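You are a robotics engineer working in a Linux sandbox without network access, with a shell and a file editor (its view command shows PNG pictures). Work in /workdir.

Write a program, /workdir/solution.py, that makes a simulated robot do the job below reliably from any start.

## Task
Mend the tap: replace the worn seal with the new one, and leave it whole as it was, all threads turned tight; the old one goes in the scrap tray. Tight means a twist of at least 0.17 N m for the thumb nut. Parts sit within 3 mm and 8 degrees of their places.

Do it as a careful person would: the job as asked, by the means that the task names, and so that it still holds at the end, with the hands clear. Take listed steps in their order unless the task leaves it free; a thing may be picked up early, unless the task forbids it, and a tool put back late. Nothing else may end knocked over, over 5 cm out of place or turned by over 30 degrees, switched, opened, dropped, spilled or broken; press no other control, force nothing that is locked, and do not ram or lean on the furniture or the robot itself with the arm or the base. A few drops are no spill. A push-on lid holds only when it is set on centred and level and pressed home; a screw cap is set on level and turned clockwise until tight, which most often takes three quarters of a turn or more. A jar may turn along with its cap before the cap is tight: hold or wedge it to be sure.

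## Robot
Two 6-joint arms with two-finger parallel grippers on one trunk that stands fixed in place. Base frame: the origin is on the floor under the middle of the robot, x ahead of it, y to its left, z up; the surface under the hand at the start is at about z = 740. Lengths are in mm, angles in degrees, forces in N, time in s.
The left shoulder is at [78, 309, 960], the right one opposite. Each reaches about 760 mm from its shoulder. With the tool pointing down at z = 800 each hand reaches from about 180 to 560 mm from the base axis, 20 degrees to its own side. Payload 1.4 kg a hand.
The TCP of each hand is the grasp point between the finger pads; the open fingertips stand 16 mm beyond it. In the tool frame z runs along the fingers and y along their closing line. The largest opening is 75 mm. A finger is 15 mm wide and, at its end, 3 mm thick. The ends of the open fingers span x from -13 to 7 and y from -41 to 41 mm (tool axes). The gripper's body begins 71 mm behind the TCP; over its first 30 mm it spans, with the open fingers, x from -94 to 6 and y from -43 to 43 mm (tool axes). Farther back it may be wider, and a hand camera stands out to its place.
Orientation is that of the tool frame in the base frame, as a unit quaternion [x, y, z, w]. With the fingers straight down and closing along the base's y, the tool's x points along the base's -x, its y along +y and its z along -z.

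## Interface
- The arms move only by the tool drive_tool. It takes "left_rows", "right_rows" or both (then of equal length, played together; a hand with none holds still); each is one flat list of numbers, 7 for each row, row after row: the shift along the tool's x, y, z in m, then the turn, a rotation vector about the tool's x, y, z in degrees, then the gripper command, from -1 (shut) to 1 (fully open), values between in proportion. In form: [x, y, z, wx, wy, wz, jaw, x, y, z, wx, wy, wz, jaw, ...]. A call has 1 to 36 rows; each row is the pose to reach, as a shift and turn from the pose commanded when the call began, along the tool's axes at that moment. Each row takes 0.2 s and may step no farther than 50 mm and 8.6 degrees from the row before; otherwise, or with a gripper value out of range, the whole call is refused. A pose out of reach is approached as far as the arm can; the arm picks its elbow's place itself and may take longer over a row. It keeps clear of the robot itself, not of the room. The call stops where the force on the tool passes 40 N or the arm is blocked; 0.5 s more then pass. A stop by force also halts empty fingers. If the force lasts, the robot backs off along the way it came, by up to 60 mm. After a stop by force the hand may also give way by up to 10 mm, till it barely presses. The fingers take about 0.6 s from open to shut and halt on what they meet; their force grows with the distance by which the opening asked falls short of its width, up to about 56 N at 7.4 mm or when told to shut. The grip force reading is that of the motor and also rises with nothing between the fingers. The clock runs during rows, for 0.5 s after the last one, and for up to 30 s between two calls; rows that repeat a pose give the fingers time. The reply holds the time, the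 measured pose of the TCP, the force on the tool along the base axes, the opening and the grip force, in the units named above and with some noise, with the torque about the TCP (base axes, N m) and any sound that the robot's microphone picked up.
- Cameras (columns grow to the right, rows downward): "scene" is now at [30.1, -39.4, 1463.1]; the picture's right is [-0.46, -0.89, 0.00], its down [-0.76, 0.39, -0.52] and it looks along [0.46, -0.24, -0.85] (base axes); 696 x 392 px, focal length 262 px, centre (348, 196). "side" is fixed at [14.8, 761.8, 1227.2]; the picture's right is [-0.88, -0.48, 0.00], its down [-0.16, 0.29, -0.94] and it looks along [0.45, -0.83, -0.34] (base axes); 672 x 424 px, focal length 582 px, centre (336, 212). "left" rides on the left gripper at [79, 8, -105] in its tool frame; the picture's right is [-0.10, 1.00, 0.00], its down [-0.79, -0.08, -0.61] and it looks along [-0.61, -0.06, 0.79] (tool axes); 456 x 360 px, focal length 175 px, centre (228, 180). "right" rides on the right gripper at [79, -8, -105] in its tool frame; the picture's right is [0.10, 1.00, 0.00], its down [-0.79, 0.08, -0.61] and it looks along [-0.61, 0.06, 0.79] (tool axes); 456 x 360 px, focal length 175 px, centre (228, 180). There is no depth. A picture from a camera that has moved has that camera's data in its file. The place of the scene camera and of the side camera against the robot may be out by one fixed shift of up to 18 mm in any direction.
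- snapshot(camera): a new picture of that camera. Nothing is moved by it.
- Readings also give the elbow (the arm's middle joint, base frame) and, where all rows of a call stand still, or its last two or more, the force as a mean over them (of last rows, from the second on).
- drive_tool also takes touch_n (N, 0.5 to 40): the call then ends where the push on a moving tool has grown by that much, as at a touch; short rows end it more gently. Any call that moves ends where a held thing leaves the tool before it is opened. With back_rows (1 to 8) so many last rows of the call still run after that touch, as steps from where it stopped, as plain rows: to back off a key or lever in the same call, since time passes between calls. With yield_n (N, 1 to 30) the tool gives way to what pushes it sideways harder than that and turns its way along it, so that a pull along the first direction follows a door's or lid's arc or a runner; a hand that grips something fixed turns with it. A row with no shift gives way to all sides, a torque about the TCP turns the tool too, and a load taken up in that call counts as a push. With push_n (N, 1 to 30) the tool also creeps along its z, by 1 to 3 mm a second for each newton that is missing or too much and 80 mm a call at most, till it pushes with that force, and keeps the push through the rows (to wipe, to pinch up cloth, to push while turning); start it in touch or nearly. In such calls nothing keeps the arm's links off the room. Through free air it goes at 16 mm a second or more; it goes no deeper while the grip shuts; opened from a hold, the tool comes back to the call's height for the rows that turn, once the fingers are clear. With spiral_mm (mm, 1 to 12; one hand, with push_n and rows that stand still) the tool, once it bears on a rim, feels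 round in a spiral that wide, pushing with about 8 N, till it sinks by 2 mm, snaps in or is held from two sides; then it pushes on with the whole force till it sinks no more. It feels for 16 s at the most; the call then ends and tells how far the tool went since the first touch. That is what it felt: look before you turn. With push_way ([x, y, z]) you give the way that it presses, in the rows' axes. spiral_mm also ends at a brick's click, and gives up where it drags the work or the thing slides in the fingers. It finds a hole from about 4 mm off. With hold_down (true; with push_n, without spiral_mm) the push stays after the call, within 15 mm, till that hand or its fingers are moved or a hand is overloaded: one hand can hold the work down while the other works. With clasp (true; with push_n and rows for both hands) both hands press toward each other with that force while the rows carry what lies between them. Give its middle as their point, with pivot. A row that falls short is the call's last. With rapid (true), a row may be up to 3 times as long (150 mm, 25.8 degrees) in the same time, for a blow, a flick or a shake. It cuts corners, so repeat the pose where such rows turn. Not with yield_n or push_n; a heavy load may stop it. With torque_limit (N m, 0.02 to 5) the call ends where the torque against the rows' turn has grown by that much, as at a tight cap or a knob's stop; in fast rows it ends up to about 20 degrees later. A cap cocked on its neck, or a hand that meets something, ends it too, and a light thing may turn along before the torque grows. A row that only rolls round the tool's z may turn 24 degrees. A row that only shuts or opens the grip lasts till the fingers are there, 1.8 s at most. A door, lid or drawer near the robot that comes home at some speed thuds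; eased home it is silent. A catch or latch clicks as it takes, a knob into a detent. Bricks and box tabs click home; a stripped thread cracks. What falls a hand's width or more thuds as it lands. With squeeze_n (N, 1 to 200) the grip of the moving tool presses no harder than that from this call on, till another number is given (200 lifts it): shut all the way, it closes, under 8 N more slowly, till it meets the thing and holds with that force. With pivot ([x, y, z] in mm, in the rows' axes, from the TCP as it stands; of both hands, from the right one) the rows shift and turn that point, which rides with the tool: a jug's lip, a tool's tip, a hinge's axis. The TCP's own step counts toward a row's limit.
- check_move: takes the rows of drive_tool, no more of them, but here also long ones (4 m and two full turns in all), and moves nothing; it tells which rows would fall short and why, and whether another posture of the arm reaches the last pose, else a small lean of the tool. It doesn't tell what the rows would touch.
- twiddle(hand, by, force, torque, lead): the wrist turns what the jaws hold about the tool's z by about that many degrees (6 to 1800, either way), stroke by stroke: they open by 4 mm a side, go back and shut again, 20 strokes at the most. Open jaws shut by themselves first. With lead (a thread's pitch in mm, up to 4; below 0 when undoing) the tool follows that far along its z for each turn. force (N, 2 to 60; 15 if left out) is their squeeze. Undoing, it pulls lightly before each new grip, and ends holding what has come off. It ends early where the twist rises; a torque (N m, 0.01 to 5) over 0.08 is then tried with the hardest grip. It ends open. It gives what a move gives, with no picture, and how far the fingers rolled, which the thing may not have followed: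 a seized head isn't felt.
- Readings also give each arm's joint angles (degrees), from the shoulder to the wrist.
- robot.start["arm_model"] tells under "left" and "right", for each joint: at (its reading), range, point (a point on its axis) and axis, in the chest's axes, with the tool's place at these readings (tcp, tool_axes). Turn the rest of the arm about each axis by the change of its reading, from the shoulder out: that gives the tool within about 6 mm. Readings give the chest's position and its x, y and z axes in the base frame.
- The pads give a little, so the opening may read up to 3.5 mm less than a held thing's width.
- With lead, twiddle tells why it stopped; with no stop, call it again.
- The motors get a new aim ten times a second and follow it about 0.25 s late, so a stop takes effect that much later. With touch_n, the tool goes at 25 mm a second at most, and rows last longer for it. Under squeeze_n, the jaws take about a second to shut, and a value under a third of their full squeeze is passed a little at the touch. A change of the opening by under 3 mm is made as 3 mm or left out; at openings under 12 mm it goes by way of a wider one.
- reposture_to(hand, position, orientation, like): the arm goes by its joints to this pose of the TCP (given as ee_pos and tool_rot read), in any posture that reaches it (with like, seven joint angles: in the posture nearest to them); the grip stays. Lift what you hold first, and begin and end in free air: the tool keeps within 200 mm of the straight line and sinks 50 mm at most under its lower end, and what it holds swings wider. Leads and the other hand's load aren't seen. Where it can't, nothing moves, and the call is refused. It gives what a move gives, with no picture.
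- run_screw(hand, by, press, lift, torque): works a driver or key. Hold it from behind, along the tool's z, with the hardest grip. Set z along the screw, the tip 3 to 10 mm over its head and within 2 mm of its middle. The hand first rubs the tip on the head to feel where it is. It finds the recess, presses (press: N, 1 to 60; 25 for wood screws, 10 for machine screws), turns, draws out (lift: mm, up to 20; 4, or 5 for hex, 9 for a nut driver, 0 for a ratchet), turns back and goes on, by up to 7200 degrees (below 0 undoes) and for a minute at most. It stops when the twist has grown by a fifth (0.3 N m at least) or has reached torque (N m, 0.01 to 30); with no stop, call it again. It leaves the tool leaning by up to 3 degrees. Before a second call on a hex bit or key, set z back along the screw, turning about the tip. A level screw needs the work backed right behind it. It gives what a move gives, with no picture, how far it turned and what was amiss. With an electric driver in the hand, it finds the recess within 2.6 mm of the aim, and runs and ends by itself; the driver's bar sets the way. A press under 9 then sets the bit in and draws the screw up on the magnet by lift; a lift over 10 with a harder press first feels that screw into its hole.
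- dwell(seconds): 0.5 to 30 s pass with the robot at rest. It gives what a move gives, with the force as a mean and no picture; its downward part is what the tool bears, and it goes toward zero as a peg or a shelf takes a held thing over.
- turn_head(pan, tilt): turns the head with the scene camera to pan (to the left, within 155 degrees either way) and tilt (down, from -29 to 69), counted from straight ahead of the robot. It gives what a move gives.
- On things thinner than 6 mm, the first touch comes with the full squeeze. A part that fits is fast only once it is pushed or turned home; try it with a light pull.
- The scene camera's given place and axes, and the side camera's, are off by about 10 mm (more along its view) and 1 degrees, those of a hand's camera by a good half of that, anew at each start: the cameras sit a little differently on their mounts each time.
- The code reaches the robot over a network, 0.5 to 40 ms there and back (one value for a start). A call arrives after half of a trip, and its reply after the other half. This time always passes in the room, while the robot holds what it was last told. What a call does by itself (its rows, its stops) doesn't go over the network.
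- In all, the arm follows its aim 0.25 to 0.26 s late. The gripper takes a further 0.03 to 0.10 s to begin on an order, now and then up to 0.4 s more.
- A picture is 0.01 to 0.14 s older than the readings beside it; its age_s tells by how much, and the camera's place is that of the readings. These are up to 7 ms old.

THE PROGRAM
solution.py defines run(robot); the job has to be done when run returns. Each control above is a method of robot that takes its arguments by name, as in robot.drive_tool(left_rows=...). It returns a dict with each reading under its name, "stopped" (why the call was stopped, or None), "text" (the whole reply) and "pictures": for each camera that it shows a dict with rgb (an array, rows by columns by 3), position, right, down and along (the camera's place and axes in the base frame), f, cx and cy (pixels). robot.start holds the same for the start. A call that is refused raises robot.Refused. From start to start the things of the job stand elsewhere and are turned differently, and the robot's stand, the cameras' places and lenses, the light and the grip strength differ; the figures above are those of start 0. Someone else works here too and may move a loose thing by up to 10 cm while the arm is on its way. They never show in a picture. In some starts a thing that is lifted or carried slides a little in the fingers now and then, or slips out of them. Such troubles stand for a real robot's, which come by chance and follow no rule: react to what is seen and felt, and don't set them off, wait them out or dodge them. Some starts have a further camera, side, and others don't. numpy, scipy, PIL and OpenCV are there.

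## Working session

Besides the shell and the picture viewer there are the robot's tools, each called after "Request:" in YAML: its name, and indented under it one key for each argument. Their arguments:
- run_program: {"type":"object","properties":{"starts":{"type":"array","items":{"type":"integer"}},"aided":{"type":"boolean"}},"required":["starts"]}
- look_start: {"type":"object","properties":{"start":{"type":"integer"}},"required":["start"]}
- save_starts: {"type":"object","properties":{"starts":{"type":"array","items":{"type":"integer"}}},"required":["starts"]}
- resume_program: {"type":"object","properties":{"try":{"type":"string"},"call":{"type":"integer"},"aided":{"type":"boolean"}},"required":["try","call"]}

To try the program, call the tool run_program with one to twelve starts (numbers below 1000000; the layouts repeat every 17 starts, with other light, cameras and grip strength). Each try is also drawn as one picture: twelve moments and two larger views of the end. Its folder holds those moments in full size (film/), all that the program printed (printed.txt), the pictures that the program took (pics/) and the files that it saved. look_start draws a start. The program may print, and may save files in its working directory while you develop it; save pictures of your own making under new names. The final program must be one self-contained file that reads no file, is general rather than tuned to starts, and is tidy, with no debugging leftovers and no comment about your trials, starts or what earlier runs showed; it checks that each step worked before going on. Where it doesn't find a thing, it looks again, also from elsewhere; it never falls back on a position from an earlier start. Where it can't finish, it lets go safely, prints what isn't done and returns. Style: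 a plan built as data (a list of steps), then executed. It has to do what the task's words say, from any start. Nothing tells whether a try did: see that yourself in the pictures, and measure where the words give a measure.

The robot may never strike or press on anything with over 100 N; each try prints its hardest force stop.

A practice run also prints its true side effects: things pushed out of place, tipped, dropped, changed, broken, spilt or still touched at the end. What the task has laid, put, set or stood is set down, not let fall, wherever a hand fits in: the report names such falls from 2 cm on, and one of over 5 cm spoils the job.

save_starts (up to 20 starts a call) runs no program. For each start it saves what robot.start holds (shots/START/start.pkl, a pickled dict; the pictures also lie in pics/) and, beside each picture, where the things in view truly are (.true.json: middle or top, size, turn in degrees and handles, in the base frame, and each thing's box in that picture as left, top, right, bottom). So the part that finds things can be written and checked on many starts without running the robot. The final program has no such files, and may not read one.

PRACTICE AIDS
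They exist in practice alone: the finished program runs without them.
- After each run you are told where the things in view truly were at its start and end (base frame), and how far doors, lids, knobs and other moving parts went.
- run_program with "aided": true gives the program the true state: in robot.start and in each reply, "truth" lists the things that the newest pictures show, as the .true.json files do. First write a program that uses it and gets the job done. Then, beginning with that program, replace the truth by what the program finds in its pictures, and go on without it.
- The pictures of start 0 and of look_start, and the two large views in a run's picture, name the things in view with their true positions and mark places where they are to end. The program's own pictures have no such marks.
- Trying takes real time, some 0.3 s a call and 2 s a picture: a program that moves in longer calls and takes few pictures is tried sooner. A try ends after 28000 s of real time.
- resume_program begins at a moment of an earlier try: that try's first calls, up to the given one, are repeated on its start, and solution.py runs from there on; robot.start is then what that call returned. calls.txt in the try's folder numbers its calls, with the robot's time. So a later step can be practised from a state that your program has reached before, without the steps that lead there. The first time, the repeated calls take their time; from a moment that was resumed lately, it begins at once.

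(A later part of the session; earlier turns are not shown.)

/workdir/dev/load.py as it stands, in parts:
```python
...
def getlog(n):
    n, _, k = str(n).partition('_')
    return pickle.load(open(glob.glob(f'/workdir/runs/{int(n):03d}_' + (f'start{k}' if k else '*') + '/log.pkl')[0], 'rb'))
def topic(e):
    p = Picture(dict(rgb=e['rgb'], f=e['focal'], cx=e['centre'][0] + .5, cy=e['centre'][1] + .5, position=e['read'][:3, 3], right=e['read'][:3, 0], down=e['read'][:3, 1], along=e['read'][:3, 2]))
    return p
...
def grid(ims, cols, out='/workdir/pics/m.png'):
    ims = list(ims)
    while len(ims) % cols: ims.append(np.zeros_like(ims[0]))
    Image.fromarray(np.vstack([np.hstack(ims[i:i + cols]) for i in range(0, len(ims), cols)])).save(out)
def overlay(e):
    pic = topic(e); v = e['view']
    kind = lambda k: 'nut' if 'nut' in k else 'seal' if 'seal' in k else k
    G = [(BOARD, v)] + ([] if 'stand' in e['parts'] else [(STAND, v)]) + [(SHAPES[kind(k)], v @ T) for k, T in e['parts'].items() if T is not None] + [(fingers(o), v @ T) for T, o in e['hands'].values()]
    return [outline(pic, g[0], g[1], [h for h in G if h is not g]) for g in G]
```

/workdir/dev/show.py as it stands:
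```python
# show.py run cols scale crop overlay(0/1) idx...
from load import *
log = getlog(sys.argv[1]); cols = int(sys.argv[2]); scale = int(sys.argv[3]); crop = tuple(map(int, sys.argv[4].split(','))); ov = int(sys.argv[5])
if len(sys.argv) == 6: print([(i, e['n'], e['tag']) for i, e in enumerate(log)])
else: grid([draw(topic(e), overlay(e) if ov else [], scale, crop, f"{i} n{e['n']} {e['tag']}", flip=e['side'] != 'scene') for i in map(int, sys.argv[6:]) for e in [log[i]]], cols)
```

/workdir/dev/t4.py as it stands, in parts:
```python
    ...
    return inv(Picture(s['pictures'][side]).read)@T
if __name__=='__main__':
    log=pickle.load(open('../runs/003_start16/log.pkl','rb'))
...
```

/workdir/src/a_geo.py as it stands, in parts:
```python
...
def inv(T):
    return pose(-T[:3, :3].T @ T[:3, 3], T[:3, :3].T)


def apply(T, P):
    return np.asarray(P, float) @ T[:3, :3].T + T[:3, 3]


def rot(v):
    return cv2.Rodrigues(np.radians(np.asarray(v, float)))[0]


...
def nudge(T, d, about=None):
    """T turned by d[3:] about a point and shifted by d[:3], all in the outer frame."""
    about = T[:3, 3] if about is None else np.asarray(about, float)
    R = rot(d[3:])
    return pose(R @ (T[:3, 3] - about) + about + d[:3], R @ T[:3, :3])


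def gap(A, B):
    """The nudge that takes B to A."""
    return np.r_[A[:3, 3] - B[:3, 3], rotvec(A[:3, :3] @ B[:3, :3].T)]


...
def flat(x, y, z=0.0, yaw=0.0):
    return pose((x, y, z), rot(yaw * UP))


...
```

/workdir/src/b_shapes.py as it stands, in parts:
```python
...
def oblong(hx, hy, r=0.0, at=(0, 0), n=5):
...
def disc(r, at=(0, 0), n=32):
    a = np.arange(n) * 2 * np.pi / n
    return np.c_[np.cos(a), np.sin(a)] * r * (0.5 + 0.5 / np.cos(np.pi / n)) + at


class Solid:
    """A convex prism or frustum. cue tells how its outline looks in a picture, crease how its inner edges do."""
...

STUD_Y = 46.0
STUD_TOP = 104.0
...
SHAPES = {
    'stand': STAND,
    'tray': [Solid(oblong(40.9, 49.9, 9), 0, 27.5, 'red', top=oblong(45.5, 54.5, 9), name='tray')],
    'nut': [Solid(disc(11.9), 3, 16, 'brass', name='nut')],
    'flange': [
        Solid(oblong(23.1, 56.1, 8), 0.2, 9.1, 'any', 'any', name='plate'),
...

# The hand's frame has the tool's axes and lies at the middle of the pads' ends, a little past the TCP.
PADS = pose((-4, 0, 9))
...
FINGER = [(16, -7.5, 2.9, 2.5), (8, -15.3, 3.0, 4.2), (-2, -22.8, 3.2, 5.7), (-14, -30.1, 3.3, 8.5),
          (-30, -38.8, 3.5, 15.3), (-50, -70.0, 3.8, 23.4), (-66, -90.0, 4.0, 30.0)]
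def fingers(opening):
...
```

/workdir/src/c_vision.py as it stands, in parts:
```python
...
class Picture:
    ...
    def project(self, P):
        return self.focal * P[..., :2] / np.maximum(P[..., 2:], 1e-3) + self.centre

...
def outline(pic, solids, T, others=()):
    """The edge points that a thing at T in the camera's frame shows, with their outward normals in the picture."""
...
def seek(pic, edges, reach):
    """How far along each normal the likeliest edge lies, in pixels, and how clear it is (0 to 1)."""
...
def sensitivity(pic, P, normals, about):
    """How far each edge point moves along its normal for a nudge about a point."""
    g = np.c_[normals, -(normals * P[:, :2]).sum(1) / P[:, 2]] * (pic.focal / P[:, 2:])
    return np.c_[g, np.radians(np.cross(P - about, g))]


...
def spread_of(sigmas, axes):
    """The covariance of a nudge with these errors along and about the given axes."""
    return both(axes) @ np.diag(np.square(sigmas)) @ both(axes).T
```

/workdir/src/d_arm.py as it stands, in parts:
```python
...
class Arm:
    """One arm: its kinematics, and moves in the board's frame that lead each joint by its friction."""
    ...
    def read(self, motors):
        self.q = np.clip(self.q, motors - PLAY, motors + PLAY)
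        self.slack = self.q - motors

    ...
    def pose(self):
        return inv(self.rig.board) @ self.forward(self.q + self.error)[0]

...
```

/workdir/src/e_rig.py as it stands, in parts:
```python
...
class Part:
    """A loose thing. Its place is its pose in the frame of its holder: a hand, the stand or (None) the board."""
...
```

Request:
resume_program:
  try: "011_start0"
  call: 142
  aided: true

```text
start 0: the program ran to its end; ended at 592 s after 85 calls; force stops 0; side effects: none; picture: runs/015_start0/film.png
truly, at the start (base frame, mm): new seal middle [360.0, 120.0, 758.0], turned 81.0 degrees; valve body middle [467.0, -66.0, 819.0], turned -90.0 degrees; nozzle flange middle [472.0, -50.0, 865.0], turned -90.0 degrees; thumb nut middle [472.0, -4.0, 853.0], turned -90.0 degrees; thumb nut middle [472.0, -96.0, 853.0], turned -90.0 degrees; tap scrap top [472.0, -315.0, 756.0], turned -90.0 degrees; tap stand middle [472.0, -50.0, 804.0], turned -90.0 degrees; green parts board middle [472.0, -50.0, 746.0], turned -90.0 degrees; scrap tray middle [472.0, -315.0, 766.0], turned -90.0 degrees; blue work t-shirt middle [655.0, 518.0, 784.0], its own corners (two of the hem, then the upper outer ends) [[749.0, 527.0, 745.0], [644.0, 499.0, 742.0], [735.0, 647.0, 752.0], [724.0, 458.0, 741.0]], the middle of its top edge [544.0, 550.0, 745.0], 12% lying open
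truly, at the end (base frame, mm): new seal middle [360.0, 120.0, 758.0], turned 81.0 degrees; valve body middle [533.0, -192.0, 777.0], turned -91.0 degrees; nozzle flange middle [493.0, 140.0, 781.0], turned -90.0 degrees; thumb nut middle [400.0, 70.0, 760.0], turned -103.0 degrees; thumb nut middle [396.0, -164.0, 760.0], turned -114.0 degrees; worn seal middle [472.0, -50.0, 804.0], turned -90.0 degrees; tap scrap top [472.0, -315.0, 756.0], turned -90.0 degrees; scrap tray middle [472.0, -315.0, 766.0], turned -90.0 degrees; tap stand middle [472.0, -50.0, 804.0], turned -90.0 degrees; green parts board middle [472.0, -50.0, 746.0], turned -90.0 degrees
uth valve body [466.0, -66.0, 857.0] -90.0 1
     truth tap stand [472.0, -50.0, 804.0] -90.0 0
[193 533s] lift 66 [-4.01 -1.64 57.68 -0.48  1.15 -0.04] [-1.1 -0.7 -8.2] 57.6
[194 533s] look lift jump [ 0.22  0.21 -0.05  0.03 -0.03 -0.09] score [(0.91, 70), (0.99, 259)] stand [ 0.29 -0.18  0.13]
     truth valve body [462.0, -68.0, 877.0] -91.0 1
     truth tap stand [472.0, -50.0, 804.0] -90.0 0
[195 535s] weigh 14 [-3.23 -1.19 -6.79 -0.47  1.11 -0.01] [-0.02 -2.16 -0.9  -0.55 -0.54 -0.02] [ 0.   -1.56 -0.46 -0.28 -0.64  0.04] [-1.1  0.6 -7.7]
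[196 537s] weigh 0 [-1.14 -0.09 -3.5  -0.09  0.38 -0.01] [-0.02 -1.8  -0.84 -0.13 -0.54 -0.02] [ 0.   -1.57 -0.47 -0.35 -0.64  0.04] [11.2  5.8 -1.1]
[197 538s] weigh 14 [-3.33 -1.21 -5.86 -0.42  1.03 -0.01] [-0.02 -2.   -0.96 -0.55 -0.53 -0.02] [ 0.   -1.56 -0.46 -0.29 -0.64  0.04] [-1.3 -0.3 -8.3]
[198 540s] weigh 0 [-0.6   0.21 -2.18 -0.01  0.26 -0.01] [-0.02 -1.77 -0.6  -0.26 -0.53 -0.02] [ 0.   -1.57 -0.47 -0.36 -0.64  0.03] [ 9.3  4.7 -1. ]
[200 543s] look park jump [ 3.05 -0.97  0.33  0.13 -0.3  -0.35] score [(1.0, 55), (0.87, 156)] stand [ 0.3  -0.15  0.12]
[201 545s] down [  64.32 -126.7    12.73] [-0.4 -1.7  5.1]
[204 548s] look parked jump [ 0.2   0.86  0.38  0.08 -0.03  0.24] score [(1.0, 91), (0.92, 214)] stand [ 0.3  -0.13  0.12]
     truth valve body [533.0, -192.0, 777.0] -91.0 14
[207 556s] look seal jump [-1.12  0.44  1.69 -0.03  0.15  0.2 ] score [(0.99, 85), (0.89, 367)] stand [ 0.34 -0.17  0.1 ]
[209 559s] look seal jump [ 2.66  0.17 -0.04 -0.2  -0.17  0.19] score [(0.99, 78), (0.76, 341)] stand [ 0.3  -0.12  0.1 ]
[211 564s] look seal jump [-3.67 -2.28 -1.68 -0.04  0.21 -0.15] score [(0.92, 64), (0.79, 297)] stand [ 0.29 -0.15  0.1 ]
[213 566s] look seal jump [ 1.42  1.86 -0.67  0.49 -0.2  -0.22] score [(1.0, 73), (0.93, 343)] stand [ 0.31 -0.17  0.09]
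[213 566s] skip
[217 574s] look seal jump [-5.13  1.26 -0.65 -0.13  0.49  0.3 ] score [(0.97, 100), (0.95, 363)] stand [ 0.33 -0.14  0.1 ]
[219 577s] look seal jump [ 3.12 -1.1  -0.83  0.01 -0.4  -0.19] score [(0.94, 86), (0.95, 342)] stand [ 0.3  -0.12  0.1 ]
[221 582s] look seal jump [-3.19  4.03 -2.35  0.52  0.46  0.32] score [(0.94, 67), (0.82, 311)] stand [ 0.31 -0.1   0.1 ]
[223 584s] look seal jump [ 1.07 -3.94  0.6  -0.3  -0.19 -0.11] score [(0.91, 77), (0.94, 343)] stand [ 0.29 -0.1   0.11]
[225 587s] look seal jump [-0.78  2.04 -0.78  0.06 -0.21 -0.14] score [(0.96, 93), (0.89, 325)] stand [ 0.26 -0.08  0.13]
[227 592s] CHECKPOINT body
```

```bash
cd /workdir
grep -v truth runs/015_start0/printed.txt | sed -n '22,36p' | cut -c1-150; cd dev; python3 show.py 15 2 3 0,0,1,1 0;  python3 show.py 15 2 3 120,20,340,230 0 19 22 26 28
```

```text
[176 507s] look body jump [-0.71  2.58  0.48 -0.04 -0.29 -0.13] score [(0.96, 93), (0.92, 261)] stand [ 0.32 -0.11  0.15]
[178 512s] CHECKPOINT flange
[180 516s] look above jump [ 3.38 -1.98 -0.33 -0.21 -0.33 -0.34] score [(0.99, 80), (0.95, 186)] stand [ 0.29 -0.13  0.15]
[183 520s] look at jump [ 0.27 -0.63  0.21 -0.15 -0.03 -0.03] score [(1.0, 69), (0.7, 187)] stand [ 0.31 -0.15  0.15]
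[184 521s] True [-0.19 -0.73 -0.46  0.14  0.54 -0.43]
[185 522s] grip 57.8 [-0.21 -0.74 -0.65  0.15  0.54 -0.43]
[186 522s] look gripped jump [ 0.29  0.3   0.06  0.07 -0.1   0.03] score [(1.0, 66), (0.7, 191)] stand [ 0.33 -0.16  0.14]
[187 524s] lift 10 [-0.81 -0.43  5.49 -0.25  0.49  0.  ] [-3.  -1.1 -7.2] 57.8
[188 524s] look lift jump [ 0.38  0.13 -0.35  0.04 -0.08  0.01] score [(1.0, 67), (0.71, 191)] stand [ 0.34 -0.16  0.14]
[189 527s] lift 25 [-0.93 -0.58 18.32 -0.21  0.39  0.07] [ 1.1  0.  -8.1] 57.6
[190 527s] look lift jump [ 0.48  0.31 -0.03  0.04 -0.1   0.03] score [(0.96, 68), (0.71, 190)] stand [ 0.35 -0.17  0.14]
[191 530s] lift 45 [-0.95 -0.36 38.06 -0.36  0.75  0.21] [ 0.3 -0.4 -7.4] 57.6
[192 530s] look lift jump [ 0.84  0.61 -0.24  0.09 -0.14 -0.  ] score [(0.97, 69), (0.95, 219)] stand [ 0.32 -0.17  0.14]
[193 533s] lift 66 [-4.01 -1.64 57.68 -0.48  1.15 -0.04] [-1.1 -0.7 -8.2] 57.6
[194 533s] look lift jump [ 0.22  0.21 -0.05  0.03 -0.03 -0.09] score [(0.91, 70), (0.99, 259)] stand [ 0.29 -0.18  0.13]
[(0, 144, 'above'), (1, 146, 'at'), (2, 148, 'gripped'), (3, 151, 'park'), (4, 155, 'parked'), (5, 158, 'body'), (6, 160, 'body'), (7, 162, 'body'), (8, 164, 'body'), (9, 168, 'body'), (10, 170, 'body'), (11, 172, 'body'), (12, 174, 'body'), (13, 176, 'body'), (14, 180, 'above'), (15, 183, 'at'), (16, 186, 'gripped'), (17, 188, 'lift'), (18, 190, 'lift'), (19, 192, 'lift'), (20, 194, 'lift'), (21, 200, 'park'), (22, 204, 'parked'), (23, 207, 'seal'), (24, 209, 'seal'), (25, 211, 'seal'), (26, 213, 'seal'), (27, 217, 'seal'), (28, 219, 'seal'), (29, 221, 'seal'), (30, 223, 'seal'), (31, 225, 'seal')]
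```

View /workdir/pics/m.png

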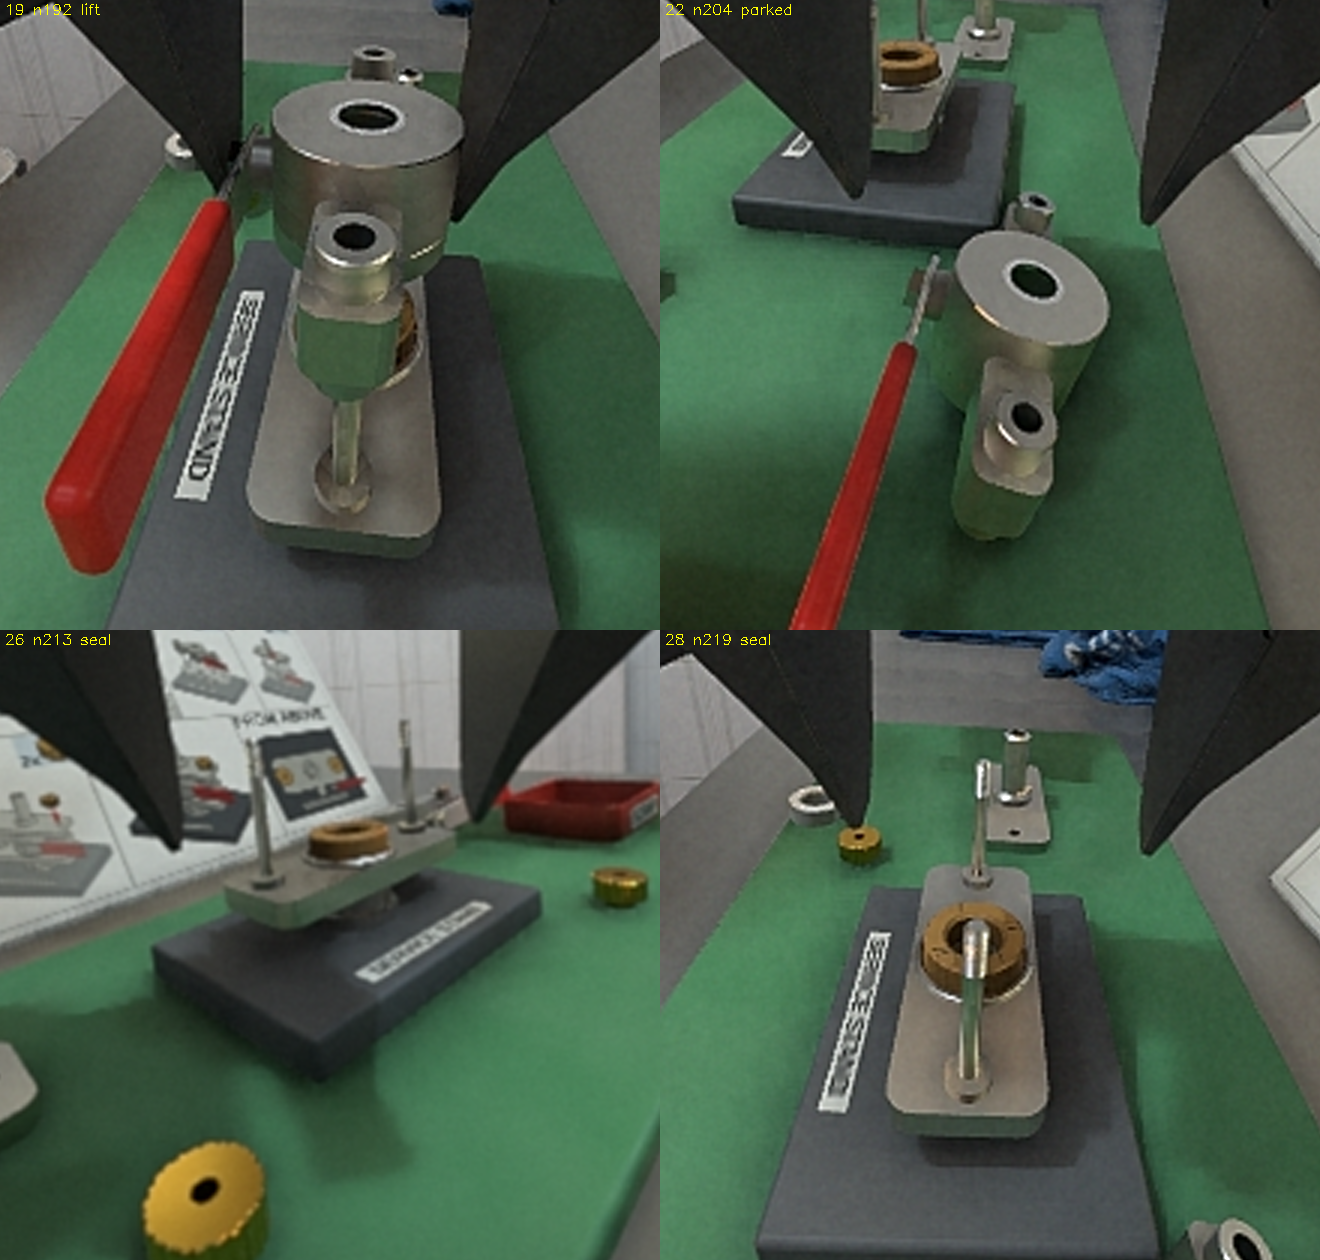

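```bash
cd /workdir/dev && cat > zoom.py <<'EOF'
# zoom.py run cols px halfwidth_mm x,y,z overlay idx...
from load import *
def zoom(e, P, half, px, es=(), label=''):
    pic = topic(e); C = apply(e['view'], P); uv = pic.project(C); r = half * pic.focal / C[2]; k = px / (2 * r)
    M = np.array([[-k, 0, px / 2 + k * uv[0]], [0, -k, px / 2 + k * uv[1]]])
    im = cv2.warpAffine(pic.rgb, M, (px, px), flags=cv2.INTER_CUBIC)
    for ed, col in zip(es, [(255, 0, 255), (0, 255, 255), (255, 255, 0), (255, 128, 0), (0, 0, 255)] * 3):
        for u in ed['uv']:
            x, y = np.rint(M @ np.r_[u, 1]).astype(int)
            if 0 <= x < px and 0 <= y < px: im[y:y + 2, x:x + 2] = col
    cv2.putText(im, label, (4, 14), cv2.FONT_HERSHEY_SIMPLEX, 0.5, (255, 255, 0), 1)
    return im
if __name__ == '__main__':
    log = getlog(sys.argv[1]); cols, px, half = map(int, sys.argv[2:5]); ov = int(sys.argv[6])
    def at(e): return e['parts'][sys.argv[5]][:3, 3] + (0, 0, 8) if sys.argv[5] in e['parts'] else np.array(sys.argv[5].split(','), float)
    grid([zoom(e, at(e), half, px, overlay(e) if ov else [], f"{i} n{e['n']} {e['tag']}") for i in map(int, sys.argv[7:]) for e in [log[i]]], cols)
EOF
python3 zoom.py 15 3 440 70 0,-10,70 0 9 11 12 13 7 8
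```

```text
(no output)
```

View /workdir/pics/m.png

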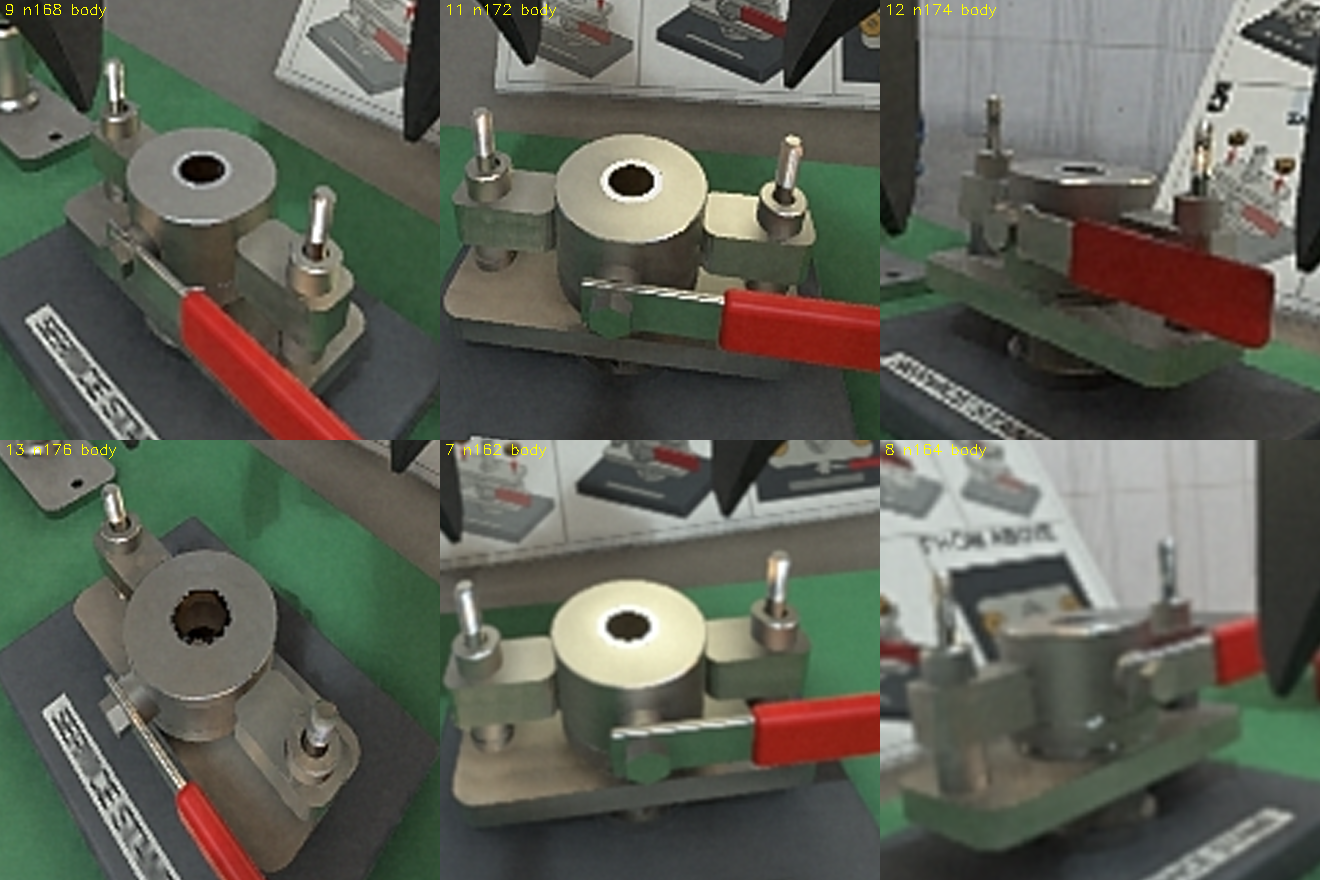

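```bash
cd /workdir/dev && cat > dims.py <<'EOF'
from load import *
from zoom import zoom
kind = lambda k: 'nut' if 'nut' in k else 'seal' if 'seal' in k else k
def groups(e, but=()):
    v = e['view']; parts = dict(e['parts']); parts.setdefault('stand', np.eye(4))
    return [(SHAPES[kind(k)], v @ T) for k, T in parts.items() if T is not None and k not in but] + [(fingers(o), v @ T) for T, o in e['hands'].values()]
def fitdims(build, P, fixed, shots, reaches=(4, 3, 2, 2, 2), sigma=2.0):
    """shots: (entry, pose in board frame, names to leave out, pose sigmas or None)"""
    keys = [k for k in P if k not in fixed]; P0 = dict(P); P = dict(P); Ts = [e['view'] @ T for e, T, _, _ in shots]
    pics = [topic(s[0]) for s in shots]; n = len(keys); N = n + 6 * len(shots)
    for reach in reaches:
        S = build(P); allp = np.vstack([s.points for s in S]); D = []
        for k in keys:
            p2 = np.vstack([s.points for s in build({**P, k: P[k] + 1e-4})]); D.append((p2 - allp) / 1e-4 if p2.shape == allp.shape else 0 * allp)
        D = np.array(D); index = {tuple(p): i for i, p in enumerate(allp)}
        H = np.zeros((N, N)); g = np.zeros(N); stats = {}
        H[:n, :n] = np.eye(n) / sigma ** 2; g[:n] = [(P0[k] - P[k]) / sigma ** 2 for k in keys]
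        for i, ((e, T0, but, sig), pic, T) in enumerate(zip(shots, pics, Ts)):
            sl = slice(n + 6 * i, n + 6 * i + 6); B = np.linalg.inv(spread_of(sig, e['view'])); H[sl, sl] += B; g[sl] += B @ gap(e['view'] @ T0, T)
            ed = outline(pic, S, T, groups(e, but))
            if len(ed['uv']) < 5: continue
            off, clear = seek(pic, ed, reach); Pc = apply(T, ed['point']); Jp = sensitivity(pic, Pc, ed['normal'], T[:3, 3])
            idx = [index[tuple(p)] for p in ed['point']]
            J = np.zeros((len(idx), N)); J[:, :n] = np.einsum('knj,nj->nk', D[:, idx] @ T[:3, :3].T, Jp[:, :3]); J[:, sl] = Jp
            sc = 0.3 * reach; w = 0.25 * clear / (sc * (1 + (off / sc) ** 2)) ** 2
            H += J.T @ (J * w[:, None]); g += J.T @ (w * off)
            for nm, o, c in zip(ed['who'], off, clear): stats.setdefault(nm, []).append(c > .3 and abs(o) < .8)
        d = np.linalg.solve(H, g)
        for k, x in zip(keys, d): P[k] += x
        Ts = [nudge(T, d[n + 6 * i:n + 6 * i + 6]) for i, T in enumerate(Ts)]
    sd = np.sqrt(np.diag(np.linalg.inv(H)))
    print('  '.join(f'{k}={P[k]:.2f}({s:.2f})' for k, s in zip(keys, sd))); print({str(k): (round(float(np.mean(v)), 2), len(v)) for k, v in stats.items()})
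    return P, Ts
def showfit(build, P, shots, Ts, which, half, at, cols=3, px=440):
    ims = []
    for i in which:
        e = shots[i][0]; ims.append(zoom(e, apply(inv(e['view']) @ Ts[i], at), half, px, [outline(topic(e), build(P), Ts[i], groups(e, shots[i][2]))], str(i)))
    grid(ims, cols)
EOF
cat > d1.py <<'EOF'
from dims import *
log = getlog(15)
SIDE = pose((0, 0, 0), rot((0, -90, 0)))
def build(p):
    S = [Solid(disc(p['r']), 0, p['top'], 'any', 'any', foot=False, name='cyl'), Solid(disc(p['bore'], n=20), p['top'] - .1, p['top'] + .01, 'dark', foot=False, name='bore'),
         Solid(oblong(p['lw'], (p['l1'] - p['l0']) / 2, at=(p['lx'], (p['l1'] + p['l0']) / 2)), p['lz0'], p['lz1'], 'red', name='lever'),
         Solid(oblong(1, 19, at=(p['lx'], -11)), p['az0'], p['az1'], 'any', name='arm'),
         Solid(disc(7, (18.5, 0), 12), 20, 28.5, T=SIDE), Solid(disc(5.5, (18.5, 0), 6), 28.5, 34.5, T=SIDE)]
    for s in (1, -1):
        S += [Solid(oblong(p['ew'], (p['e1'] - p['e0']) / 2, 4, at=(0, s * (p['e1'] + p['e0']) / 2), n=3), p['ez0'], p['ez1'], 'any', 'any', name='ear'),
              Solid(disc(p['sr'], (0, s * 46), 20), 0, p['st'], 'any', 'any', foot=False, name='sleeve'),
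              Solid(disc(p['hr'], (0, s * 46), 16), p['st'] - .1, p['st'] + .01, 'dark', foot=False, name='hole')]
    return S
P = dict(r=23, top=34, bore=7, lw=2.8, l0=-87, l1=-29.3, lx=-29.5, lz0=10.8, lz1=26.7, az0=12, az1=25, ew=9, e0=22, e1=55, ez0=9, ez1=26, sr=7, st=34, hr=3.5)
shots = [(log[i], flat(0, 0, 50, -0.7), ['body'], [.4, .4, .2, .1, .1, .5]) for i in range(5, 15)]
shots += [(log[i], log[i]['parts']['body'], ['body'], [2, 2, 2, 2, 2, 2]) for i in (19, 20, 21)]
shots += [(log[22], nudge(flat(63, -126, 8), np.array([0, 0, 0, 9, 10, 0])), ['body'], [4, 4, 4, 5, 5, 3])][:0]
P, Ts = fitdims(build, P, (), shots, (5, 4, 3, 3, 2, 2, 2))
for s, T in zip(shots, Ts): print(gap(inv(s[0]['view']) @ T, s[1]))
showfit(build, P, shots, Ts, (4, 6, 7, 2, 10, 11), 65, (0, -10, 20))
EOF
python3 d1.py
```

```text
r=23.56(0.06)  top=34.54(0.13)  bore=7.16(0.17)  lw=2.78(0.08)  l0=-87.72(0.20)  l1=-29.43(0.28)  lx=-29.34(0.08)  lz0=10.82(0.25)  lz1=26.91(0.22)  az0=11.47(0.27)  az1=25.94(0.22)  ew=9.02(0.06)  e0=23.18(0.23)  e1=56.32(0.12)  ez0=9.64(0.22)  ez1=25.73(0.16)  sr=6.96(0.07)  st=34.35(0.15)  hr=3.67(0.16)
{'cyl': (0.88, 1011), 'bore': (0.83, 134), 'lever': (0.92, 592), 'arm': (0.83, 337), 'ear': (0.85, 833), 'sleeve': (0.79, 614), 'hole': (0.98, 64)}
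[ 0.57 -0.21  0.17  0.    0.01  0.17]
[ 0.46 -0.34  0.11  0.01  0.01 -0.19]
[ 0.35 -0.06  0.06  0.01 -0.01  0.06]
[ 0.08  0.18 -0.06 -0.01 -0.   -0.12]
[ 0.21 -0.48 -0.01  0.02  0.    0.07]
[ 0.36 -0.28 -0.03  0.01  0.01 -0.02]
[ 0.26 -0.29 -0.06  0.01 -0.01  0.03]
[ 0.03 -0.26 -0.14  0.03 -0.01  0.08]
[ 0.44 -0.58 -0.04  0.02  0.01  0.31]
[ 0.46 -0.09 -0.    0.01  0.01  0.06]
[ 0.12 -0.63  0.83  0.11  0.11 -0.74]
[ 0.22 -0.7   0.83  0.02 -0.01 -0.76]
[ 0.14 -0.82  0.85  0.03  0.11 -0.76]
```

View /workdir/pics/m.png

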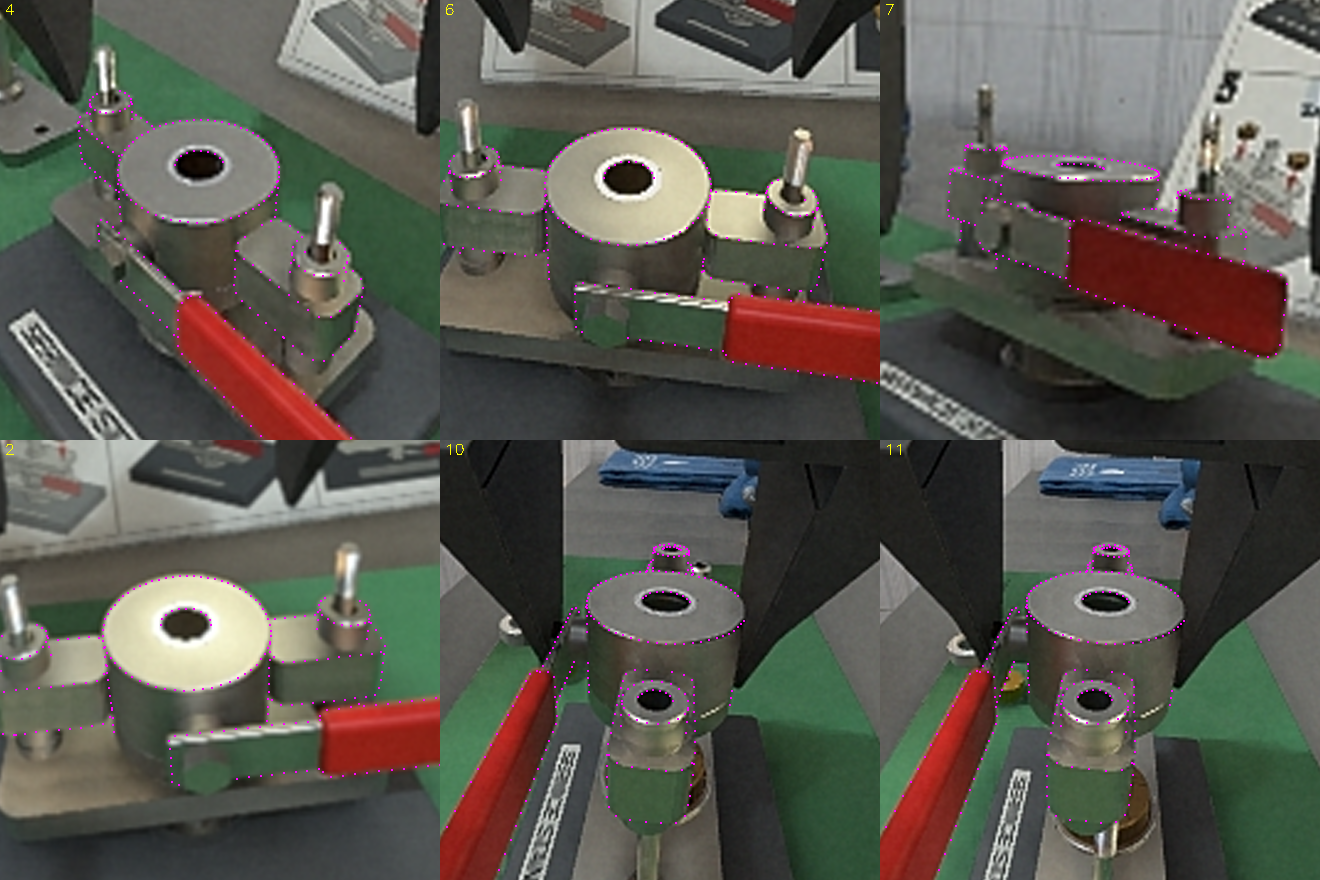

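```bash
cd /workdir/dev && cat > d2.py <<'EOF'
from dims import *
import dims
log = getlog(15); l11 = getlog('11_0')
ims = []
# nut
def nut(p): return [Solid(disc(p['r']), p['z0'], p['z1'], 'brass', 'any', name='knurl'), Solid(disc(p['hr'], n=16), p['z1'] - .1, p['z1'] + .01, 'dark', foot=False, name='spot'), Solid(disc(7, n=12), 0, p['z0'])]
shots = [(l11[i], flat(0, 46, 93), ['nutL'], [.3, .3, .1, .1, .1, .1]) for i in (1, 2)] + [(l11[i], flat(0, -46, 93), ['nutR'], [.3, .3, .1, .1, .1, .1]) for i in (11, 12, 0, 10)]
shots += [(l11[3 + k], flat(0, 46, 94.5 + 1.5 * k), ['nutL'], [.3, .3, .3, .1, .1, .1]) for k in range(4)] + [(l11[13 + k], flat(0, -46, 94.5 + 1.5 * k), ['nutR'], [.3, .3, .3, .1, .1, .1]) for k in range(4)]
shots += [(e, flat(-72, 120), ['nutL'], [1, 1, .2, .1, .1, .1]) for e in (l11[9], log[8], log[26])] + [(e, flat(-76, -114), ['nutR'], [1, 1, .2, .1, .1, .1]) for e in (l11[19], log[12], log[30])]
P, Ts = fitdims(nut, dict(r=11.9, z0=5, z1=16, hr=3), ('',), shots)
ims += [zoom(shots[i][0], apply(inv(shots[i][0]['view']) @ Ts[i], (0, 0, 8)), 22, 330, [outline(topic(shots[i][0]), nut(P), Ts[i], groups(shots[i][0], shots[i][2]))]) for i in (3, 13, 16, 18)]
# stand
def stand(p):
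    S = [Solid(oblong(p['lx'], p['ly'], 8), p['l0'], p['l1'], 'any', 'any', name='low'), Solid(disc(p['seat']), 45, p['seatz'], 'any', foot=False, name='seat'),
         Solid(disc(p['r']), 46, p['h'], 'brass', 'any', foot=False, name='seal'), Solid(disc(p['ri'], n=20), p['h'] - .1, p['h'] + .01, 'any', foot=False, name='inner')]
    for s in (1, -1): S += [Solid(disc(p['sr'], (0, s * p['sy']), 12), 49, p['top'], 'any', foot=False, name='stud'), Solid(disc(p['cr'], (0, s * 46), 12), 45, p['cz'], 'any', foot=False, name='collar')]
    return S
shots = [(log[i], log[i]['parts']['stand'], ['stand', 'body'], [.2, .2, .1, .05, .05, .1]) for i in range(23, 32)]
P, Ts = fitdims(stand, dict(lx=23.1, ly=56.1, l0=36, l1=46, seat=21, seatz=49, r=18, h=58, ri=10, sr=3, sy=46, top=104, cr=6.5, cz=49), (), shots)
ims += [zoom(shots[i][0], (0, 0, 72), 60 if i != 8 else 45, 330, [outline(topic(shots[i][0]), stand(P), Ts[i], groups(shots[i][0], shots[i][2]))] if k else []) for k in (0, 1) for i in (4, 6, 7, 8)]
def flange(p):
    return [Solid(oblong(p['x'], p['y'], 8), p['z0'], p['z1'], 'any', 'any', name='plate'), Solid(disc(p['cr']), 9, p['cz'], 'any', foot=False, name='collar'), Solid(disc(p['nr']), 14, p['nz'], 'any', foot=False, name='nozzle'),
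            Solid(disc(p['br'], n=16), p['nz'] - .1, p['nz'] + .01, 'dark', foot=False, name='bore')] + [Solid(disc(p['hr'], (0, s * 46), 16), p['z1'] - .1, p['z1'] + .01, 'dark', foot=False, name='hole') for s in (1, -1)]
l13 = getlog(13)
shots = [(e, flat(0, 0.5, 84, .5), ['flange'], [.5, .5, .2, .1, .1, .5]) for e in (log[0], log[1], log[2], l11[7], l11[17], l11[10], l11[0], l11[11])] + [(e, flat(21, 190, 0), ['flange'], [1, 1, .2, .1, .1, .5]) for e in (log[4], log[7], log[25])]
shots += [(e, e['parts']['flange'], ['flange'], [1, 1, 1, 1, 1, 1]) for e in (l13[5], log[3])]
P, Ts = fitdims(flange, dict(x=23.1, y=56.1, z0=.2, z1=9.1, cr=13.9, cz=13, nr=8.9, nz=58, br=5.5, hr=3.5), (), shots)
ims += [zoom(shots[i][0], apply(inv(shots[i][0]['view']) @ Ts[i], (0, 0, 20)), 60, 330, [outline(topic(shots[i][0]), flange(P), Ts[i], groups(shots[i][0], shots[i][2]))]) for i in (0, 8, 11, 12)]
grid(ims, 4)
EOF
python3 d2.py
```

```text
r=12.26(0.06)  z0=5.02(0.19)  z1=16.12(0.13)  hr=2.96(0.14)
{'knurl': (0.66, 1040), 'spot': (0.69, 159)}
lx=23.29(0.06)  ly=56.30(0.09)  l0=36.07(0.16)  l1=46.23(0.11)  seat=19.74(0.27)  seatz=48.77(1.06)  r=18.10(0.10)  h=57.46(0.16)  ri=9.51(0.21)  sr=2.74(0.06)  sy=46.25(0.09)  top=104.11(0.22)  cr=6.77(0.44)  cz=47.41(0.70)
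{'low': (0.89, 1199), 'seat': (0.73, 64), 'seal': (0.86, 338), 'inner': (0.81, 96), 'stud': (0.8, 752), 'collar': (0.54, 81)}
x=23.29(0.06)  y=56.32(0.10)  z0=0.95(0.19)  z1=9.87(0.16)  cr=14.00(0.16)  cz=14.33(0.41)  nr=8.96(0.07)  nz=57.96(0.20)  br=6.72(0.37)  hr=3.09(0.16)
{'plate': (0.93, 1551), 'collar': (0.74, 153), 'nozzle': (0.68, 443), 'bore': (0.33, 87), 'hole': (0.99, 78)}
```

View /workdir/pics/m.png

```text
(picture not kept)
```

```bash
cd /workdir
python3 - <<'EOF'
s = open('src/b_shapes.py').read()
a = s.index("STUD_Y = 46.0"); b = s.index("# The hand's frame")
s = s[:a] + '''def spot(r, z, cue, at=(0, 0), name=''):
    """A round mark or opening in a top face."""
    return Solid(disc(r, at, 24), z - 0.1, z + 0.01, cue, foot=False, name=name)


STUDS = [(0, 46.0), (0, -46.0)]
STUD_TOP = 104.0
SIDEWAYS = pose(R=rot((0, -90, 0)))

BOARD = [Solid(oblong(130, 350), -12, 0, 'green', step=10, name='board')]
STAND = [
    Solid(oblong(55.2, 75.2, 3.5, n=3), 2.8, 16, 'on green', name='base'),
    Solid(oblong(5, 40.4, at=(-43.1, 0)), 17.9, 18, 'light', 'light', foot=False, name='label'),
    Solid(disc(16), 16, 36),
    Solid(oblong(23.2, 56.2, 8), 36, 46.1, 'any', 'any', name='low'),
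    Solid(disc(21.5), 46, 48),
    *(Solid(disc(2.8, at, 12), 48, STUD_TOP, 'any', foot=False, name='stud') for at in STUDS),
]
TRAY = [Solid(oblong(40.9, 49.9, 9), 0, 27.5, 'red', top=oblong(45.5, 54.5, 9), name='tray')]
NUT = [Solid(disc(7, n=12), 0, 5), Solid(disc(12.2), 5, 16, 'any', rim=False, name='knurl'),
       spot(12.1, 16, 'brass', name='top'), spot(3, 16, 'dark', name='spot')]
FLANGE = [
    Solid(oblong(23.2, 56.2, 8), 0.7, 9.7, 'any', 'any', name='plate'),
    Solid(disc(14), 9, 14, 'any', foot=False, name='collar'),
    Solid(disc(9), 14, 58, 'any', foot=False, name='nozzle'),
    *(spot(3.1, 9.7, 'dark', at, name='hole') for at in STUDS),
]
BODY = [
    Solid(disc(23.5), 0, 34.4, 'any', 'any', foot=False, name='cyl'),
    spot(7.1, 34.4, 'dark', name='bore'),
    Solid(disc(7, (18.5, 0), 12), 20, 28.5, T=SIDEWAYS),
    Solid(disc(5.5, (18.5, 0), 6), 28.5, 34.5, T=SIDEWAYS),
    Solid(oblong(1, 19, at=(-29.5, -11)), 11.5, 25.9, 'any', name='arm'),
    Solid(oblong(2.8, 29.1, at=(-29.5, -58.4)), 10.8, 26.8, 'red', name='lever'),
    *(Solid(oblong(9, 16.5, 4, at=(0, y), n=3), 9.6, 25.7, 'any', 'any', name='ear') for y in (39.7, -39.7)),
    *(Solid(disc(7, at, 20), 0, 34.3, 'any', 'any', foot=False, name='sleeve') for at in STUDS),
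    *(spot(3.6, 34.3, 'dark', at, name='hole') for at in STUDS),
]
NEW_SEAL = [Solid(disc(18.1), 0, 11.6, 'any', 'any', name='ring'), spot(9.5, 11.6, 'any', name='bore')]
WORN_SEAL = [Solid(disc(18.1), 0, 11.6, 'brass', 'any', foot=False, name='ring'), spot(9.5, 11.6, 'any', name='bore')]

''' + s[b:]
s = s.rstrip('\n') + '''


def hand_cloud(opening):
    """Points all over the fingers, the front of the gripper and the camera, in the hand's frame."""
    sections = np.array(FINGER[::-1])
    points = []
    for z in np.linspace(-66, 16, 22):
        back, front, t = (np.interp(z, sections[:, 0], column) for column in sections[:, 1:].T)
        points += [(x, side * (opening / 2 + y), z) for x in np.linspace(back, front, int((front - back) / 6) + 2)
                   for y in (0, t / 2, t) for side in (1, -1)]
    points += itertools.product(range(-96, 9, 8), range(-64, 65, 8), [-68])
    points += itertools.product(range(55, 112, 8), range(-32, 33, 8), range(-135, -86, 12))
    return apply(inv(PADS), points)


class Relief:
    """The height of what stands on the board, with each thing grown sideways by a margin."""

    def __init__(self, parts, margin):
        self.height = np.zeros((400, 600), np.float32)
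        blocks = [apply(part.pose, solid.corners) for part in parts for solid in part.solids]
        for corners in sorted(blocks, key=lambda c: c[:, 2].max()):
            cv2.fillConvexPoly(self.height, cv2.convexHull(self.cells(corners)[:, ::-1].copy()), corners[:, 2].max())
        self.height = cv2.dilate(self.height, cv2.getStructuringElement(cv2.MORPH_ELLIPSE, (margin + 1,) * 2))

    def cells(self, P):
        size = np.array(self.height.shape)
        return np.clip(np.rint(P[:, :2] / 2 + size // 2), 0, size - 1).astype(np.int32)

    def under(self, P):
        return self.height[tuple(self.cells(P).T)]

    def room(self, P):
        return (P[:, 2] - self.under(P)).min()


'''
open('src/b_shapes.py', 'w').write(s)
EOF
grep -n "" src/d_arm.py | sed -n '1,45p'
```

```text
1:# ---------------------------------------------------------------- arms
2:
3:PLAY = np.array([0.18, 0.08, 0.03, 0.02, 0.07, 0.07])  # how far each link trails its motor's reading
4:FRICTION = np.array([0.32, 1.15, 0.75, 0.65, 0.6, 0.55]) + PLAY  # how far each link trails its command
5:SLIP = np.array([0.12, 0.16, 0.2, 0.2, 0.12, 0.15])  # how unevenly each joint comes to rest
6:STIFFNESS = np.array([80.0, 50, 100, 9.5, 8.5, 10])  # N m a radian
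7:WIDEST = 75.0
8:
9:
10:class Arm:
11:    """One arm: its kinematics, and moves in the board's frame that lead each joint by its friction."""
12:
13:    def __init__(self, rig, side, index):
14:        start = rig.robot.start
15:        model = start['arm_model'][side]
16:        chest = pose(start['chest position'], np.transpose(start['chest axes']))
17:        self.rig, self.robot, self.side = rig, rig.robot, side
18:        self.sign = 1 if side == 'left' else -1
19:        self.errors = slice(6 * index, 6 * index + 6)
20:        self.used = [i for i, (low, high) in enumerate(model['range']) if high > low]
21:        self.zero = np.array(model['at'])[self.used]
22:        self.limits = np.array(model['range'])[self.used]
23:        self.pivots = apply(chest, np.array(model['point'])[self.used])
24:        axes = np.array(model['axis'])[self.used] @ chest[:3, :3].T
25:        self.axes = axes / norm(axes)[:, None]
26:        tool_axes = Rotation.from_matrix(np.transpose(model['tool_axes'])).as_matrix()
27:        self.home = chest @ pose(model['tcp'], tool_axes) @ PADS
28:        self.q, self.slack = np.array(start[side + '_joint angles'], float)[self.used], np.zeros(6)
29:        self.note(start)
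30:        self.command = self.forward(self.q)[0]
31:        self.mount_read = inv(Picture(start['pictures'][side]).read) @ self.forward(self.q)[0]
32:        self.mount = self.mount_read
33:        self.trail = np.c_[np.zeros(6), FRICTION, np.ones(6)]  # each joint's sag, friction and give under load
34:        self.trail_spread = np.array([np.diag([0.4, 0.25 * f, 0.25]) ** 2 for f in FRICTION])
35:        self.way, self.turned = np.zeros(6), self.q
36:        self.load = 0.0
37:        self.jaw = WIDEST
38:        self.travel = np.zeros(6)
39:        self.held = None
40:
41:    # ---- kinematics in the base frame
42:
43:    def forward(self, q):
44:        """The hand's pose at these joint angles, and its nudge for a degree of each joint."""
45:        T, axes, pivots = np.eye(4), [], []
```

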